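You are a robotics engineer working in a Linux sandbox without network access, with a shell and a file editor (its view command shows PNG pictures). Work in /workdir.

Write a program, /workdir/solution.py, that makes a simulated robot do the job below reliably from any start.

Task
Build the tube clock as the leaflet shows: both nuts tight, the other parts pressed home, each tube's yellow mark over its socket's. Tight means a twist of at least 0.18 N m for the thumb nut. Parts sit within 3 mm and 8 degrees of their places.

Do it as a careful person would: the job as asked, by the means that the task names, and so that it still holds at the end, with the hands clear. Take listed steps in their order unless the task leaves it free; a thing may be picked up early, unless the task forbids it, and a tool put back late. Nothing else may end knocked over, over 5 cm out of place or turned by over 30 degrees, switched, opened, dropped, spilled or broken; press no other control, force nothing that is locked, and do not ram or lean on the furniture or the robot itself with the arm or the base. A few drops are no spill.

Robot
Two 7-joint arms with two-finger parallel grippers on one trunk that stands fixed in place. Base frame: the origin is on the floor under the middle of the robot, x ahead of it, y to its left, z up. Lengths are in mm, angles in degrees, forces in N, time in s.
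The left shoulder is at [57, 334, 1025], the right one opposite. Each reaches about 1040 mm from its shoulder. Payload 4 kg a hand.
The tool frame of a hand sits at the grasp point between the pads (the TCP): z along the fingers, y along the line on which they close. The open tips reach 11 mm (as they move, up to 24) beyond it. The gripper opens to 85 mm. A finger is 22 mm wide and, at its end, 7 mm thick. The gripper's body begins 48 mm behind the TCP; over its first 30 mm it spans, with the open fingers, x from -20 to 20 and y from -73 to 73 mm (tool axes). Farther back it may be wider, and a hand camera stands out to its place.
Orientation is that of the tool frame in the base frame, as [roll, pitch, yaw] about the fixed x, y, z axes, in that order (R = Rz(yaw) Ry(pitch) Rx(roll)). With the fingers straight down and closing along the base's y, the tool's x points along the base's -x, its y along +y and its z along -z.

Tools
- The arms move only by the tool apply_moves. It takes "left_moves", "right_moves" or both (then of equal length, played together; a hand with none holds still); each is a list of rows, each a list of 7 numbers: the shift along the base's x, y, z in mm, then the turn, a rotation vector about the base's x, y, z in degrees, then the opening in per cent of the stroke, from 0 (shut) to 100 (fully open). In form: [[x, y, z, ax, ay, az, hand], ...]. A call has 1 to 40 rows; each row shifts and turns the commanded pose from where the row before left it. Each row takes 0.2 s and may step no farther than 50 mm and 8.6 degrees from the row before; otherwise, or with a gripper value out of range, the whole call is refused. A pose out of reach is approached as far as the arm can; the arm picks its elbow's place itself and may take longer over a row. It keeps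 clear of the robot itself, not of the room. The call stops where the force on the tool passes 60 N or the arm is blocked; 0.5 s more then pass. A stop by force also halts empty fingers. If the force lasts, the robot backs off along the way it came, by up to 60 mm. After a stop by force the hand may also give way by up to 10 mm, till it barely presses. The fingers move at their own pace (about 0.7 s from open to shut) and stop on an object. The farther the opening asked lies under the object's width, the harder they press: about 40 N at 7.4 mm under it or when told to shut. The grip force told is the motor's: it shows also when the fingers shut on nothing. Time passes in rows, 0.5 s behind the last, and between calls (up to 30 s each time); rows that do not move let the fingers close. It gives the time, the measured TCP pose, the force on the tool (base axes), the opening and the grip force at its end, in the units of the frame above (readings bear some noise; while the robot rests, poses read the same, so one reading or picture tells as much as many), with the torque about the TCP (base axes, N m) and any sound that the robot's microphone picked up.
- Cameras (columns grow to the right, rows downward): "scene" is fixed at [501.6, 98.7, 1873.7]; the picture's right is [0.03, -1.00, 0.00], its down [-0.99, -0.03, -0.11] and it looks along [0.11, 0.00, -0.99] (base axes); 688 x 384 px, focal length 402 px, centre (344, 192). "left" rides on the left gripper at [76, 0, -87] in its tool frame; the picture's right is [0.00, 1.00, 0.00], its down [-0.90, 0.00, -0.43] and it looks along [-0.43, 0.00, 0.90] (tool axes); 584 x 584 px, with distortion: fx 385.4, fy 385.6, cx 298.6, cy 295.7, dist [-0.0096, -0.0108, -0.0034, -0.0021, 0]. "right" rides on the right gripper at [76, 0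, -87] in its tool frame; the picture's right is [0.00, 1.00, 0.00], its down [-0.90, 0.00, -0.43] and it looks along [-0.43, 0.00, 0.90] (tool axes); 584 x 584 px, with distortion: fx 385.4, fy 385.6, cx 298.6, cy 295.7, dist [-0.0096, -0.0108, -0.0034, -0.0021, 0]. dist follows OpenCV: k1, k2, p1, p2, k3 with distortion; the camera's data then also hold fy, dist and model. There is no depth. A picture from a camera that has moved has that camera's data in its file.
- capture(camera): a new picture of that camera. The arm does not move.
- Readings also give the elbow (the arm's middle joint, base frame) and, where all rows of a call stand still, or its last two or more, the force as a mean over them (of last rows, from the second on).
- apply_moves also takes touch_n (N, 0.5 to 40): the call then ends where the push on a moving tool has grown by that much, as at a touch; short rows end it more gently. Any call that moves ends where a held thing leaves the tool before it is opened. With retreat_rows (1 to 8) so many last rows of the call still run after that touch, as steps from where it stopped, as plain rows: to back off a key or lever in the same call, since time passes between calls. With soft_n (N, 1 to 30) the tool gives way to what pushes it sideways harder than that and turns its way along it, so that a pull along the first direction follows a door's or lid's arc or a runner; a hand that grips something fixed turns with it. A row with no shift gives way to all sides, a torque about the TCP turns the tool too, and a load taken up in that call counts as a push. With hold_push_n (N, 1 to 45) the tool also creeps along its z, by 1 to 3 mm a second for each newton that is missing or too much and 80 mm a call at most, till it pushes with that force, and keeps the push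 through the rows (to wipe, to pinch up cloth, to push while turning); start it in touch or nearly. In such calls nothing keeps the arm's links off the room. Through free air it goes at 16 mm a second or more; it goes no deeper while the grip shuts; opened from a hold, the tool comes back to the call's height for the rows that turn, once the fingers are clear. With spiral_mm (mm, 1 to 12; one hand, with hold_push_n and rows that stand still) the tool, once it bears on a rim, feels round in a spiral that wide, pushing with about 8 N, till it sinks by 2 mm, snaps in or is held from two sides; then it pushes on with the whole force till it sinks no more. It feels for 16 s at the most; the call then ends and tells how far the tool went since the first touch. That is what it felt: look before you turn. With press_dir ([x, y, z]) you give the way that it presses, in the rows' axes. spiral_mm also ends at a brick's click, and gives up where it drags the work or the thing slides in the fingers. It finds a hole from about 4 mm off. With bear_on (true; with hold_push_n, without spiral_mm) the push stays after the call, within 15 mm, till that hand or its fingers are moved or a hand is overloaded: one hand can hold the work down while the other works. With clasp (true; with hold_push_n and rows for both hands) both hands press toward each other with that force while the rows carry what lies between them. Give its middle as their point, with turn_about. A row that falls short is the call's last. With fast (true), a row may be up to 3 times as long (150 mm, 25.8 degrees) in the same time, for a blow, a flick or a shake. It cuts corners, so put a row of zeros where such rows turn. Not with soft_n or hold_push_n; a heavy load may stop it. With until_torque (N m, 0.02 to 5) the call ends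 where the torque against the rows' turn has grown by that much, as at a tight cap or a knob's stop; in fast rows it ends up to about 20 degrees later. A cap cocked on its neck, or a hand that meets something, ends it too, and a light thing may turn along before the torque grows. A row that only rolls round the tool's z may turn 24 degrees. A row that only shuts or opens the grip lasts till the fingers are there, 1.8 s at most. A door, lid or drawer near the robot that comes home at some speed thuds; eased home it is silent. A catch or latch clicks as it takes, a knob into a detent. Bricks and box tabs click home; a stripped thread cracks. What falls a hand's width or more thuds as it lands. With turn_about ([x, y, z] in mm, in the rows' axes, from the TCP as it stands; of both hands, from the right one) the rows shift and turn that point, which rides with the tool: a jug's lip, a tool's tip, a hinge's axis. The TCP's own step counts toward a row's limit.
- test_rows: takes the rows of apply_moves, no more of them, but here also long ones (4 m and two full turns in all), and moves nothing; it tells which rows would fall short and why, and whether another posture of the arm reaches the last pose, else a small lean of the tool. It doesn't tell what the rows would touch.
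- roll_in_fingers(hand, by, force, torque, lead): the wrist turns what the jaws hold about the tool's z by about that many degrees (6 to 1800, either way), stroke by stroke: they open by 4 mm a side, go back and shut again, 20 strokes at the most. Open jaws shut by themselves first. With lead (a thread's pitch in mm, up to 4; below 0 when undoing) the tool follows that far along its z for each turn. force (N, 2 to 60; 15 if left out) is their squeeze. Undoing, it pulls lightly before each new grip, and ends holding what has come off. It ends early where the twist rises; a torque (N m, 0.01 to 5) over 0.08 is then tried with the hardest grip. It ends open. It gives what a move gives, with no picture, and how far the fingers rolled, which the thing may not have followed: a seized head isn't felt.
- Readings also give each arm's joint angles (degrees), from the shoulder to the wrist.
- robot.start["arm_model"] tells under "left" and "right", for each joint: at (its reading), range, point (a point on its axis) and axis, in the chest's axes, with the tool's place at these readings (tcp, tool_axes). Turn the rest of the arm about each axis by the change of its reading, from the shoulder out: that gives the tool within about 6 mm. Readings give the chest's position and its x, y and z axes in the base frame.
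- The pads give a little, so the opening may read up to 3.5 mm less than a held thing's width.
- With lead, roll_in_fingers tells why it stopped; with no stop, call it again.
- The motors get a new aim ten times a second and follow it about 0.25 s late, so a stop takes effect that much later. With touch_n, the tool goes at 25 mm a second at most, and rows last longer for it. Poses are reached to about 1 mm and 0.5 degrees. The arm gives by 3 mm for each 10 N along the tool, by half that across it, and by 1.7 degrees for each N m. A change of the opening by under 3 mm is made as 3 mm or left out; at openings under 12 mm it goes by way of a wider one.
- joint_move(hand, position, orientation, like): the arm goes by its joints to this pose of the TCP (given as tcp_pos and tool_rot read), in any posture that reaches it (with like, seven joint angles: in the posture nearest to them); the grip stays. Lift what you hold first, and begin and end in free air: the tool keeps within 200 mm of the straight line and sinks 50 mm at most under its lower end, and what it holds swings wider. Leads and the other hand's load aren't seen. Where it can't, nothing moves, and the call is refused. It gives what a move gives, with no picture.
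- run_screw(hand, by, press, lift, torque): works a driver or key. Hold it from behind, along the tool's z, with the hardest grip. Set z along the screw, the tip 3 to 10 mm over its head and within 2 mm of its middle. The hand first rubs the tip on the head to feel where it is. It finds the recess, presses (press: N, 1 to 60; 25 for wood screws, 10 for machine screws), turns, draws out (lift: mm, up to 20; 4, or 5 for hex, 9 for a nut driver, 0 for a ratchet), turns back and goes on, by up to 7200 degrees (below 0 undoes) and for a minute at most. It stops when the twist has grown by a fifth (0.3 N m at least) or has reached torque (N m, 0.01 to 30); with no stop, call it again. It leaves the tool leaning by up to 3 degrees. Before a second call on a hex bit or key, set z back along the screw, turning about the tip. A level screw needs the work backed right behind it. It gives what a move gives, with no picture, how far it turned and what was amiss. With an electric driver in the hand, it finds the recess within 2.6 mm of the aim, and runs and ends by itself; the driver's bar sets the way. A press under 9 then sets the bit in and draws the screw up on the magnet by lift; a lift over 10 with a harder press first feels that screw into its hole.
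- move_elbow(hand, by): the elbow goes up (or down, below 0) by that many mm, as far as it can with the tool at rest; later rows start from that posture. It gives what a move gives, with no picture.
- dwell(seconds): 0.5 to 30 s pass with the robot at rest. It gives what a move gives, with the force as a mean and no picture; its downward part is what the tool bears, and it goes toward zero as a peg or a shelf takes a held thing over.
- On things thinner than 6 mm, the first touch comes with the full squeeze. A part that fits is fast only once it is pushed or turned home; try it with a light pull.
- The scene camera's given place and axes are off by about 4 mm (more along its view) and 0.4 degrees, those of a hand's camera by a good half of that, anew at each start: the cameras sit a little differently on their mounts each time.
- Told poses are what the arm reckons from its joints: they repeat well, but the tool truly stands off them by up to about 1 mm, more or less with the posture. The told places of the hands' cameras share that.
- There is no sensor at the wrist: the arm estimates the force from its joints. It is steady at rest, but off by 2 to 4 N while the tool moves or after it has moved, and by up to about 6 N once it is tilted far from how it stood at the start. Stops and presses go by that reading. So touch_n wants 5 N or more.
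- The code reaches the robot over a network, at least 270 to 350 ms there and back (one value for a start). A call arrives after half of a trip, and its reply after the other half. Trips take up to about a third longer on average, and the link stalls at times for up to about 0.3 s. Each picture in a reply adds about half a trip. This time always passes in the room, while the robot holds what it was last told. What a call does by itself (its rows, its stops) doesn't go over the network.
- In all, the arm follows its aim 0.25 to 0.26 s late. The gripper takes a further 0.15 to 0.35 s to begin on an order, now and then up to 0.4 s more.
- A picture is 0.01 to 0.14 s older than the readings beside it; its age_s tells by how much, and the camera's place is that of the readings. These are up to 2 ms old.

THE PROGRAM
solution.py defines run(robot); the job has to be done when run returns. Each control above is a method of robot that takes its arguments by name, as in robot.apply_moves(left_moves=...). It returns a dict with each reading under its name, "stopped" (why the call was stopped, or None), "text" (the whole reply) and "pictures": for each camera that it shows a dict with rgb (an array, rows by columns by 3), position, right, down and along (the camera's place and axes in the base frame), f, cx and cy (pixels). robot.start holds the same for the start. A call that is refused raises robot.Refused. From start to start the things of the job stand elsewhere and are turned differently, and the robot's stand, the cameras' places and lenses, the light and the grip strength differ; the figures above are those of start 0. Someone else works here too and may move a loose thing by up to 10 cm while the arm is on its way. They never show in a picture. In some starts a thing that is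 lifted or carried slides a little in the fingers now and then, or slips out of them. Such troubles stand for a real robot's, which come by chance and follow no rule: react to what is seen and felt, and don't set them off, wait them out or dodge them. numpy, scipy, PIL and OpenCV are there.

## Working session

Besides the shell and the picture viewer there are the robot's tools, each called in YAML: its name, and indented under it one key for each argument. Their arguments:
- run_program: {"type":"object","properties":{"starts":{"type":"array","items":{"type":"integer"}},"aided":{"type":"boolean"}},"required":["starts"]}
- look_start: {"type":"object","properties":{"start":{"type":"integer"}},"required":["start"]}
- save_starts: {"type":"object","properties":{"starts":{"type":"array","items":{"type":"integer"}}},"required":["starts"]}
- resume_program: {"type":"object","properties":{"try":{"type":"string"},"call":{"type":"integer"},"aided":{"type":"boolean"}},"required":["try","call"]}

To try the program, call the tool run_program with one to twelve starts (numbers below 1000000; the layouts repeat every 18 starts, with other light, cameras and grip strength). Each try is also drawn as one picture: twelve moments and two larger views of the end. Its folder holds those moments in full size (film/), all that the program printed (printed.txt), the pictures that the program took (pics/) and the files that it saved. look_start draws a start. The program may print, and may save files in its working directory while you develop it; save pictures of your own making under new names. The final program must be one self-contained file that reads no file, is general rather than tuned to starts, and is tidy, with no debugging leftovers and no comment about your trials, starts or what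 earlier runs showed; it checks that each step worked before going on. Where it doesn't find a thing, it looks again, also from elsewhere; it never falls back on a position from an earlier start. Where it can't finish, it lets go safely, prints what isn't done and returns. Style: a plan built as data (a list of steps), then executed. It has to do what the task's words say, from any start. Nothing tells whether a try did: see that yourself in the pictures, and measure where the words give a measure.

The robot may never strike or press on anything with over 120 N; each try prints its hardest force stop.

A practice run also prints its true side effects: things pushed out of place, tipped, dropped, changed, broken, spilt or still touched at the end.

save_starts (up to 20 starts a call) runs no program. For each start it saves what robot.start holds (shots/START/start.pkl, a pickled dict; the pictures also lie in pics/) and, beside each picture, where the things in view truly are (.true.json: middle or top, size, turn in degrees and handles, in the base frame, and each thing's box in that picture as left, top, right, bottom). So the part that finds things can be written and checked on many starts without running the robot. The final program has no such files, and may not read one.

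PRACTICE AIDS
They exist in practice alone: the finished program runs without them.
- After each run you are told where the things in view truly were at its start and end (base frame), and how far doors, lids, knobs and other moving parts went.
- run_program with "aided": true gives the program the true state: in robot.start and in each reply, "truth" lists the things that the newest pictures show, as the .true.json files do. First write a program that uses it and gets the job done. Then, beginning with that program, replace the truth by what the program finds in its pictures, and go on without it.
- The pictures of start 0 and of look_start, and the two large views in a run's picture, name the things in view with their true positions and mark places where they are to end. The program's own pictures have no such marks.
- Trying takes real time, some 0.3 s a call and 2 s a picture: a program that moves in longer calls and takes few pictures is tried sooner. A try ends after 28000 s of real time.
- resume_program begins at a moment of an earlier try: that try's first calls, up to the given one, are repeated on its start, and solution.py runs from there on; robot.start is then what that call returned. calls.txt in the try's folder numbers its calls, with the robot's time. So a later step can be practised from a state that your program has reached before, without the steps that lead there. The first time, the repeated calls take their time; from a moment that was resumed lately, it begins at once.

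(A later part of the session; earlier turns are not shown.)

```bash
        pick, thing = min(ways, key=lambda way: min(way[0].cost, 99) + 20 * max(0.8 - way[1].sureness, 0))
        views = []
        for _ in range(7):
            if not pick.arm:
                pick, views = self.free(thing, route), []
            arm, width, last = pick.arm, route.holds.widths[pick.hold], pick
            self.park(arm.partner)
            arm.opening = min(width + 45, STROKE)
            aside = shift(*-40 * pick.tool[:3, 0] * (1, 1, 0) + 50 * UP) if not views else np.eye(4)
            self.travel(arm, self.clear_over(arm, aside @ shift(z=HOVER) @ pick.tool))
            views.append(arm.look())
            thing.pose, thing.sureness = world.locate(thing, views[-3:], 8)
            if thing.sureness < 0.55:
                world.bench.misled.append((thing.kind, middle(thing.kind, thing.pose)))
                thing.sureness = 0.0
                raise Trouble(f"the {route.kind} isn't where it was")
            pick = route.pick(thing.pose, world.room(thing), last.tool)
            if len(views) > 1 and pick.arm is arm and small(gap(last.tool, pick.tool), 15, 20):
                return self.take(pick, thing, route.holds)
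        raise Trouble(f"the {route.kind} can't be made out")

    def free(self, thing, route):
        """Looks closely at a part that seems hemmed in and pushes it into the open if it is; gives the way to pick it."""
        for _ in range(3):
            if not self.seek(thing):
                thing.sureness = 0.0
                raise Trouble(f"the {thing.kind} isn't where it was")
            room = self.world.room(thing)
            pick = route.pick(thing.pose, room)
            if pick.arm:
                return pick
            arm, start, end = shove(route, thing.pose, room, self.world.bench)
            self.park(arm.partner)
            arm.opening = 0
            self.travel(arm, self.clear_over(arm, shift(z=25) @ start))
            self.reach_down(arm, start, thing)
            arm.go(end, 5, touch_n=10)
            thing.pose = shift(*(arm.pose - start)[:2, 3]) @ thing.pose
            arm.go(shift(*4 * unit(start[:3, 3] - end[:3, 3])) @ arm.pose, 4)
            arm.go(self.clear_over(arm, shift(z=HOVER) @ arm.pose), 10)
        raise Trouble(f"the {thing.kind} can't be freed")

    def reach_down(self, arm, tool, thing):
        """Lowers the fingers gently to the pose. If they meet something, it is noted for the next try."""
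        if arm.go(tool, 5, touch_n=8):
            return
        if small(gap(arm.measured, tool), 3, 3):
            arm.go(shift(z=1.2) @ arm.pose, 2)
        elif not arm.go(tool, 3, touch_n=8) and not small(gap(arm.measured, tool), 3, 3):
            tips = Shape([box(8, about(side * (arm.width / 2 + 3.5), 2.5), (-1, 1), "black") for side in (-1, 1)])
            self.world.bumps.append((tips, arm.measured @ shift(z=tip_depth(arm.width))))
            arm.go(shift(z=30) @ arm.pose, 15)
            thing.sureness = 0.0
            raise Trouble(f"something is in the way of the fingers at the {thing.kind}")

    def take(self, pick, thing, holds):
        arm, world = pick.arm, self.world
        arm.opening = min(holds.widths[pick.hold] + pick.gape, STROKE)
        arm.go(self.clear_over(arm, shift(z=25) @ pick.tool), 15)
        self.reach_down(arm, pick.tool, thing)
        arm.grip(0)
        world.loose.remove(thing)
        if thing.kind == "plate":
            supports = world.bench.footprint([(thing.shape, thing.pose)], 0)
            world.clutter[supports] = np.maximum(world.clutter[supports], thing.pose[2, 3])
        arm.part, arm.held, arm.flaw = thing, holds.widths[pick.hold], holds.flaws[pick.hold]
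        arm.grasp = shift(z=gap(arm.measured, pick.tool)[:3] @ pick.tool[:3, 2]) @ inv(pick.tool) @ thing.pose
        if not self.gripping(arm, arm.held):
            arm.grip(arm.held + pick.gape)
            arm.go(self.clear_over(arm, shift(z=25) @ arm.pose), 8)
            arm.part = None
            self.lose(thing.kind, thing.pose, f"the fingers missed the {thing.kind}")
        arm.go(arm.within_reach(shift(z=30) @ arm.pose), 8)
        self.check_hold(arm)
        self.see_grasp(arm, arm.look())
        return arm

    def let_go(self, arm, gape):
        """Opens the fingers a little and lifts them off the part."""
        arm.part = None
        arm.grip(max(arm.held + gape, arm.width))
        arm.go(self.clear_over(arm, shift(z=25) @ arm.pose), 8)

    # ------------------------------------------------------------ changing the hold

    def hand_over(self, giver, route, hold):
        """Passes the part to the other hand, unless it turns out to lie otherwise than thought; gives the arm that has it."""
        taker, part, planned = giver.partner, giver.part, giver.grasp
        tool, width = route.holds.tools[hold], route.holds.widths[hold]
        place = meeting(giver, part.kind, (inv(planned), tool), (giver.held, width), self.world.room())
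        self.park(taker)
        self.travel(giver, place @ inv(planned))
        taker.opening = width + 40
        self.travel(taker, place @ tool @ shift(z=-110))
        taker.go(place @ tool @ shift(z=-50), 20)
        views = giver.look(), taker.look()
        self.check_hold(giver)
        self.see_grasp(giver, *views)
        goal = giver.pose @ giver.grasp @ tool
        fits = np.isfinite(route.passing(inv(giver.grasp), giver.held, [hold], 0.0)[0])
        if not fits or not small(gap(place @ tool, goal), 25, 35):
            taker.go(taker.pose @ shift(z=-60), 20)
            return giver
        taker.opening = width + GAPE
        taker.go(goal @ shift(z=-30), 10)
        taker.go(goal, 5, touch_n=8)
        if small(gap(taker.measured, goal), 2.5, 3):
            taker.grip(0)
        if taker.opening or not self.gripping(taker, width):
            taker.grip(width + GAPE)
            taker.go(taker.pose @ shift(z=-110), 15)
            self.check_hold(giver)
            raise Trouble(f"the hands can't pass the {part.kind}")
        taker.part, taker.held, taker.flaw, taker.grasp = part, width, route.holds.flaws[hold], inv(tool)
        giver.part = None
        giver.grip(giver.held + GAPE)
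        giver.go(giver.pose @ shift(z=-55), 12)
        self.check_hold(taker)
        self.see_grasp(taker, taker.look(), giver.look())
        giver.go(giver.pose @ shift(z=-30), 15)
        self.park(giver)
        return taker

    def lay_down(self, arm, way, route=None):
        """Lays the part in this attitude on a free spot of the mat, where it can be taken in a better hold."""
        world, part = self.world, arm.part
        room, grid = world.room(), world.bench.grid[::12, ::12].reshape(-1, 2)
        free = ndimage.distance_transform_edt(np.abs(room.maps["all"] - MAT_Z) < 2, CELL)[::12, ::12].ravel()
        way = shift(*-middle(part.kind, way)[:2]) @ way
        far = np.linalg.norm(grid - (arm.pose[:2, 3] + (580, arm.side * 150)) / 2, axis=1) / 200 + np.maximum(60 - free, 0) / 8
        spots = best(np.where(free > min(part.shape.radius, 40) + 10, far, np.inf), 30)
        poses = np.array([shift(*grid[k], MAT_Z) @ turn("z", yaw) @ way for k in spots for yaw in ALL_ROUND]).reshape(-1, 4, 4)
        tools = shift(z=2) @ poses @ inv(arm.grasp)
        cost = np.repeat(far[spots], len(ALL_ROUND)) + np.abs(arm.posture(tools)[0][:, 6] - arm.joints[6]) / 900
        cost += reach_cost(arm, room, tools, np.full(len(poses), arm.held), GAPE, 60)
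        some = best(cost, 8)
        if not len(some):
            raise Trouble(f"there is no place to lay the {part.kind} down")
        spot = poses[min(some, key=lambda k: cost[k] + (route.pick(poses[k], room).cost if route else 0))]
        self.park(arm.partner)
        self.travel(arm, shift(z=15) @ spot @ inv(arm.grasp))
        self.see_grasp(arm, arm.look())
        arm.go(shift(z=6) @ spot @ inv(arm.grasp), 6)
        arm.go(shift(z=-4) @ spot @ inv(arm.grasp), 1.5, touch_n=5)
        self.check_hold(arm)
        self.let_go(arm, RELEASE + 3)
        world.loose.append(Thing(part.kind, spot))

    # ------------------------------------------------------------ seating

    def height(self, arm, step):
        """How far the held part is above its seat."""
        return (inv(self.world.seat(step)) @ arm.measured @ arm.grasp)[2, 3]

    def enter(self, arm, step, spin):
        """Brings the part by sight into the mouth of its seat; tells whether the other hand is watching."""
        def part(height):
            return self.world.seat(step) @ shift(z=step.entry + height) @ spin

        def tool(height):
            return part(height) @ inv(arm.grasp)
        planned, stops = tool(0), [10, 4]
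        self.park(arm.partner)
        self.travel(arm, self.clear_over(arm, tool(20)))
        watched = self.post_watch(arm, step, part(6), [tool(6), tool(-step.entry), arm.pose])
        for _ in range(3):
            for stop in stops + [4, 4]:
                views = self.views_of_seat(arm, step, arm.pose @ arm.grasp, watched)
                self.check_hold(arm)
                self.see_grasp(arm, *views)
                if not small(gap(planned, tool(0)), 14, 9):
                    raise Trouble(f"the {step.kind} has shifted in the fingers")
                if small(gap(arm.pose, tool(4)), 2, 1.5):
                    break
                arm.go(tool(stop), 6, touch_n=10)
                self.check_hold(arm)
            over, arm.snapped, stops = tool(2), False, [4]
            arm.follow(between(arm.pose, over, 1.5) + between(over, tool(-step.entry - 4), 1), touch_n=7)
            print("touch", gap(self.world.seat(step) @ spin, arm.measured @ arm.grasp).round(1))
            if self.height(arm, step) > step.catch + 2 and not arm.snapped:
                arm.stay(2, hold_push_n=10, press_dir=DOWN, spiral_mm=2)
                print("spiral", gap(self.world.seat(step) @ spin, arm.measured @ arm.grasp).round(1))
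            self.check_hold(arm)
            if self.height(arm, step) < step.catch + min((step.entry - step.catch) / 2, 3.5) or arm.snapped:
                return watched
            arm.go(shift(z=step.entry + 14 - self.height(arm, step)) @ arm.pose, 3)
        raise Trouble(f"the {step.kind} doesn't go in")

    def press(self, arm, step):
        """Pushes the held part until it snaps home; tells whether it did."""
        if not arm.snapped:
            arm.stay(4, hold_push_n=32, press_dir=DOWN)
            print("pushed", self.height(arm, step).round(1))
        return arm.snapped

    def press_on_top(self, arm, step):
        """Pushes a part home on its top with the shut fingers; tells whether it snapped or was down already."""
        world, arm.opening, arm.snapped = self.world, 0, False
        corners = SHAPES[step.kind].corners
        top = put(world.seat(step), (0, 0, corners[:, 2].max() + tip_depth(0)))
        tools = np.array([shift(*top) @ downward(yaw, lean) for yaw in ALL_ROUND for lean in (0, 7, -7, 14, -14)])
        cost = reach_cost(arm, world.room(step=step), tools, np.zeros(len(tools)), 0, 20)
        tool = tools[(cost + np.linalg.norm(tools[:, :3, :3] - arm.pose[:3, :3], axis=(1, 2))).argmin()]
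        self.travel(arm, shift(z=step.entry + 6) @ tool)
        felt = not arm.go(shift(z=-4) @ tool, 1, touch_n=7)
        if felt:
            arm.stay(4, hold_push_n=38, press_dir=DOWN)
        down = felt and arm.measured[2, 3] < tool[2, 3] + 0.5
        arm.go(shift(z=25) @ arm.pose, 8)
        arm.grip(40)
        return arm.snapped or down

    def lay(self, arm, step):
        """Beds the plate on its posts, and draws the base nearer by it if a nut would be out of reach."""
        arm.stay(3, hold_push_n=8, press_dir=DOWN)
        if self.height(arm, step) > 2:
            arm.go(shift(z=step.entry + 10) @ arm.pose, 3)
            raise Trouble("the plate doesn't lie on its posts")
        nuts = np.array([self.world.seat(step) @ shift(z=35) @ downward() for step in PLAN if step.fit == "screw"])
        spare = np.max([arm.posture(nuts)[1] for arm in self.arms], 0).min()
        if spare < 12:
            start = arm.measured
            arm.go(shift(-min(20 - spare, 35), 0, 2) @ start, 2)
            self.world.base.pose[:2, 3] += (arm.measured - start)[:2, 3]
        return True

    def screw(self, arm, step):
        """Runs the nut down its stud and tightens it; tells whether it is tight. A nut that binds early is taken off again."""
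        start = self.height(arm, step)
        for _ in range(7):
            arm.command("roll_in_fingers", by=1800, lead=1.0, torque=NUT_TORQUE, force=20)
            print("rolled", self.height(arm, step).round(1))
            if "twist" in (arm.stopped or ""):
                break
        else:
            return False
        if start - self.height(arm, step) < 2.5:
            arm.command("roll_in_fingers", by=-1440, lead=-1.0, force=40)
            arm.grip(0)
            arm.go(shift(z=step.entry + 10) @ arm.pose, 3, touch_n=15)
            self.check_hold(arm)
            raise Trouble("the nut binds before it is down")
        return True

    def confirm(self, arm, step, watched):
        """Checks by sight that the step's part sits in its place. If it doesn't, it counts as loose again."""
        world = self.world
        T = world.seat(step) @ world.seated[step]
        views = self.views_of_seat(arm, step, T, watched)
        T, screens = world.seat(step) @ world.seated[step], [(world.assembly(step), world.base.pose)]
        seen, _ = fit_edges(SHAPES[step.kind], T, views, firmness([1, 1, 1.5, 1, 1, 1]), (5, 4, 3, 2, 2), 0.7, screens)
        sureness = merit(step.kind, seen, views, 0.3, screens)
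        print("confirm", gap(T, seen).round(1), round(sureness, 2), [round(merit(step.kind, seen, [v], 0.3, screens), 2) for v in views], spun(seen, views)[1] if step.kind == "tube" else "", step in self.fast)
        if sureness < 0.2 or not small(gap(T, seen), 3, 8):
            self.unseat(step, f"the {step.kind} isn't in its place")

    def unseat(self, step, why):
        T = self.world.seat(step) @ self.world.seated.pop(step)
        self.fast.discard(step)
        self.world.rebuild()
        self.world.loose.append(Thing(step.kind, T, 0.0))
        raise Trouble(why)

    def bring(self, step):
        """Gets a part of the step's kind into a hold from which it can be seated; gives the arm and the part's turn."""
        def planned():
            return Route(self.arms, step.kind, self.world.seat(step), self.world.room(step=step), detours)
        detours = 0
        route = planned()
        for _ in range(8):
            arm = next((arm for arm in self.arms if arm.part), None) or self.fetch(route)
            move, detail = route.next_move(arm, inv(arm.grasp), arm.held, arm.flaw)
            if move == "seat":
                return arm, detail
            if move == "pass":
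                self.hand_over(arm, route, detail)
            else:
                detours += detail[2, 2] < 0.9
                route = planned()
                self.lay_down(arm, detail, route)
        raise Trouble(f"no hold was found in which to seat the {step.kind}")

    def install(self, step):
        """Seats a part of the step's kind, makes it fast and checks it."""
        world = self.world
        if step in world.seated:
            arm, watched = min(self.arms, key=lambda arm: arm.strain(world.seat(step) @ shift(z=90) @ downward())), False
            arm.opening = STROKE
            self.travel(arm, self.clear_over(arm, world.seat(step) @ shift(z=70) @ downward(heading(arm.pose))))
        else:
            arm, spin = self.bring(step)
            watched = self.enter(arm, step, spin)
            if getattr(self, step.fit)(arm, step):
                self.fast.add(step)
            world.seated[step] = spin
            world.rebuild()
            self.let_go(arm, RELEASE)
        self.confirm(arm, step, watched)
        if step not in self.fast:
            self.park(arm.partner)
            if step.fit != "press" or not self.press_on_top(arm, step):
                self.unseat(step, f"the {step.kind} isn't fast")
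            self.fast.add(step)
            self.confirm(arm, step, False)
        self.park(arm.partner)

    def recover(self, step):
        """Takes the empty hands out of the way and finds again what has got away."""
        for arm in (arm for arm in self.arms if not arm.part):
            arm.go(self.clear_over(arm, shift(z=10) @ arm.pose), 10)
            arm.opening = STROKE
        for arm in sorted(self.arms, key=lambda arm: -tilt(arm.pose)):
            if not arm.part:
                self.park(arm)
        world = self.world
        lost = [thing for thing in (world.base, *world.loose) if not thing.sureness]
        at_hand = step in world.seated or any(thing and thing.kind == step.kind for thing in (*world.loose, *(arm.part for arm in self.arms)))
        if not at_hand or not all(self.seek(thing) for thing in lost):
            self.survey()

    def carry_out(self, step):
        """Does a step of the plan, trying again after each trouble."""
        troubled = False
        for _ in range(ATTEMPTS):
            try:
                if not self.world.base:
                    self.survey()
                elif troubled:
                    self.recover(step)
                return self.install(step)
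            except Trouble as trouble:
                print(f"{step.name}: {trouble}")
                troubled = True
        raise Trouble(f"the {step.name} couldn't be fitted")

    def finish(self):
        """Lays down what a hand still holds and takes both hands clear."""
        for arm in sorted(self.arms, key=lambda arm: arm.part is not None):
            if arm.part:
                ways = resting(arm.part.kind)
                self.lay_down(arm, ways[laying(ways, inv(arm.grasp)[None], np.array([arm.held]), -3).argmin()])
            self.park(arm)
E
python - <<'E'
p='/workdir/dev/src/h_plan.py'; s=open(p).read()
old=s[s.index('    def laying(self, tools'):s.index('    def seat_now(')]
s=s.replace(old,'')
fn='\n'.join(l[4:] for l in old.split('\n')).replace('def laying(self, tools','def laying(ways, tools').replace('self.ways','ways').rstrip()+'\n\n\n'
s=s.replace('Pick = collections',fn+'Pick = collections')
s=s.replace('''        laying = self.laying(holds.tools, holds.widths, 0.8)
''','''        lying = laying(self.ways, holds.tools, holds.widths, 0.8)
''').replace("(laying[:, 0] + holds.flaws","(lying[:, 0] + holds.flaws").replace("(laying + self.anew).min(1)","(lying + self.anew).min(1)")
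s=s.replace("        laying = self.laying(tool[None], np.array([width]), -1.0)[0] + self.anew","        lying = laying(self.ways, tool[None], np.array([width]), -1.0)[0] + self.anew").replace('(laying.min(), "lay down", self.ways[laying.argmin()])','(lying.min(), "lay down", self.ways[lying.argmin()])')
s=s.replace("def passing(self, tool, width, some):","def passing(self, tool, width, some, least=1.5):").replace("(widths == other) & (apart > 1.5))","(widths == other) & (apart > least))").replace("np.where(apart > 1.5, cost, np.inf)","np.where(apart > least, cost, np.inf)")
s=s.replace("def vantages(arm, kind, T, tools, width, base, room):","def vantages(arm, kind, T, tools, width, base, room):").replace("[(hand_hull(width), tools[0]), (base.shape, base.pose)]","[(hand_hull(width), tools[0]), base]")
open(p,'w').write(s)
p='/workdir/dev/src/j_job.py'; s=open(p).read()
s=s.replace("        base = types.SimpleNamespace(shape=world.assembly(step), pose=world.base.pose)\n","        base = world.assembly(step), world.base.pose\n")
open(p,'w').write(s)
p='/workdir/dev/test_route.py'; s=open(p).read()
s=s.replace("arms=[Arm(rb,'left'),Arm(rb,'right')]","arms=[Arm(rb,'left'),Arm(rb,'right')]; arms[0].partner,arms[1].partner=arms[::-1]").replace("meeting(arm,r.other(arm),","meeting(arm,").replace("r.other(arm)","arm.partner")
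s=s.replace("""        if arm is None: s+='!!!%s'%middle(t.kind,t.pose)[:2].astype(int)
""","""        if arm is None:
            s+='!!!%s'%middle(t.kind,t.pose)[:2].astype(int); t1=time.time()
            try: a_,A,B=shove(r,t.pose,w.room(t),w.bench); s+='push%s%s(%ds)'%(A[:3,3].round(),(B-A)[:2,3].round(),time.time()-t1)
            except Trouble: s+='NOPUSH'
""")
s=s.replace("if m=='seat': s+='/%.0f'%tilt(H.tools[k]); break","""if m=='seat':
                s+='/%.0f'%tilt(H.tools[k]); P=w.seat(st)@shift(z=st.entry+6)@d; tl=P@H.tools[k]; t1=time.time(); arm.partner.joints[6]=20
                V=vantages(arm.partner,st.kind,P,[tl,shift(z=-14)@tl,shift(z=60)@tl],H.widths[k],(w.assembly(),w.base.pose),w.room())
                e=(V[0]@MOUNT)[:3,3]-P[:3,3] if V else None; vs+=' %s%s'%(st.kind[0],'%s%.0f/%.0f/%.0f'%(arm.partner.name[0].upper(),np.degrees(np.arctan2(-e[1],-e[0])),90-angle(e,UP),tilt(V[0])) if V else 'NONE'); break""")
s=s.replace("s=''; hard=[]","s=''; hard=[]; vs=''").replace("print(n-18,round(time.time()-t0),s,flush=True)","print(n-18,round(time.time()-t0),s,'\\n     ',vs if os.environ.get('V') else vs.count('NONE'),flush=True)")
open(p,'w').write(s)
E
export OMP_NUM_THREADS=1 V=1; (python dev/test_route.py 21 22 26 18 > /tmp/s2 2>&1) & python dev/test_route.py 31 32 33 28 > /tmp/s1 2>&1; wait; cat /tmp/s1 /tmp/s2
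```

```text
13 20  dr9:R23_ . . . . nu8:R16_ . . . . . . . tu9:L1>R>L/0 tu9:L2g>R>L/0 tu!!![591 388]push[596. 443. 788.][  -0. -130.](1s) 
       tR90/46/71 pL-90/46/71 pL-90/21/47 nR90/21/47 kR15/21/51 kL-90/21/47 lR105/21/47 lR15/21/51 tR30/21/74 tL-15/21/47 tL-120/46/69 tR30/21/47 tR120/21/74
14 19  . . . . . . . . . . . . . tu8:L4>R>L/0 tu14:L15G>R>L/7 tu!!![597 322]push[600. 375. 789.][  -0. -130.](2s) 
       dR90/46/71 tL-90/21/47 pL-30/21/47 pL-30/21/47 nNONE nL-30/21/47 kL-105/21/51 kL-105/21/51 lR15/21/51 lNONE tL-45/21/74 tL-30/21/47 tL-90/46/71 tR90/46/71 tR30/21/47
15 15  dr5:R1_ ti5:R1_ . . . nu18:L19_ . . . . . . . tu7:L30>R/7 tu16:L15e~ tu17:L15e~ 
       pL-90/33/35 pL-90/22/47 nNONE kR30/21/47 kR30/21/47 lR-0/21/74 lR30/21/51 tL-120/33/39 tL-30/21/47 tL-15/21/47 tL-15/21/47
10 19  dr5:L21/15 . . . nu5:R6_ nu23:R21>L>R/0 kn2:R15/15 kn14:R13~ . . . . . tu9:L15>R/0 tu10:L0Gp>R/0 tu17:L3e>R>L/0 
       dNONE tR90/46/71 pL-90/33/35 pL-15/21/47 nL-90/21/47 kL-105/21/61 lR15/21/51 lR90/21/74 tR15/21/47 tL-15/21/47 tL-30/21/47 tL-90/46/71 tL0/21/74 tR90/21/51
3 19  dr26:R38>L/0 ti6:R8_ . . nu5:R2_ . . kn3:R4g/7 . . . . . . tu7:L23>R/0 tu9:L0>R>L/15 
       dR90/46/71 pL-90/46/71 pL-15/21/47 nL-90/21/47 kR105/33/75 kL-75/21/47 lR105/21/51 lR30/21/47 tR30/21/74 tR-0/21/74 tL-90/46/71 tL-90/46/71 tL0/21/74 tR15/21/47
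4 21  . . . . nu5:R6_ nu15:R1/0 . . . . . . . tu7:R17>L/0 tu17:L1e~ tu26:L30e>R^>L/0 
       dR30/21/47 tL-30/21/47 pL-30/21/47 pL-30/21/47 nL-30/21/47 kL-90/21/47 kL-90/21/47 lR120/21/47 lR120/21/74 tL-105/21/47 tL-120/21/74 tR105/46/71 tR120/21/47 tR90/21/51
8 19  . . . . nu5:R2_ nu21:L13>R/0 . . . . . . . . tu9:L0>R^>L/0 tu35:L17e>R^>L/0 
       dR30/21/47 tR30/21/47 pL-90/46/71 pL-90/21/47 nL-105/21/51 kL-105/21/74 kL-120/33/75 lR30/21/47 lR120/21/74 tL-105/21/51 tL-15/21/47 tL-90/46/71 tL-45/46/71 tR120/21/74 tR90/21/51
0 15  dr5:R0_ ti12:R14>L_ . . . . . . . . . . . tu7:L15>R/0 tu16:L15g>R>L/0 tu19:L15g>R>L/0 
       pL-90/46/71 pL-90/21/47 nR15/21/51 nL-90/21/47 kR120/33/75 kL-90/21/51 lR30/21/47 lR120/21/74 tL-105/21/51 tL-30/21/47 tL-90/46/71 tL-90/46/71 tR120/21/74 tR120/21/74
```

```bash
cd /workdir; ls; wc -l dev/src/*.py dev/exp.py dev/lib.py
```

```text
dev
pics
runs
shots
solution.py
start0
states
    11 dev/src/0_head.py
    72 dev/src/a_geo.py
    93 dev/src/b_shapes.py
    87 dev/src/c_view.py
   103 dev/src/d_fit.py
   150 dev/src/d_look.py
    87 dev/src/e_kit.py
   156 dev/src/f_arm.py
   262 dev/src/g_find.py
   370 dev/src/h_plan.py
    12 dev/src/h_steps.py
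   111 dev/src/i_world.py
   518 dev/src/j_job.py
    88 dev/exp.py
   138 dev/lib.py
  2258 total
```

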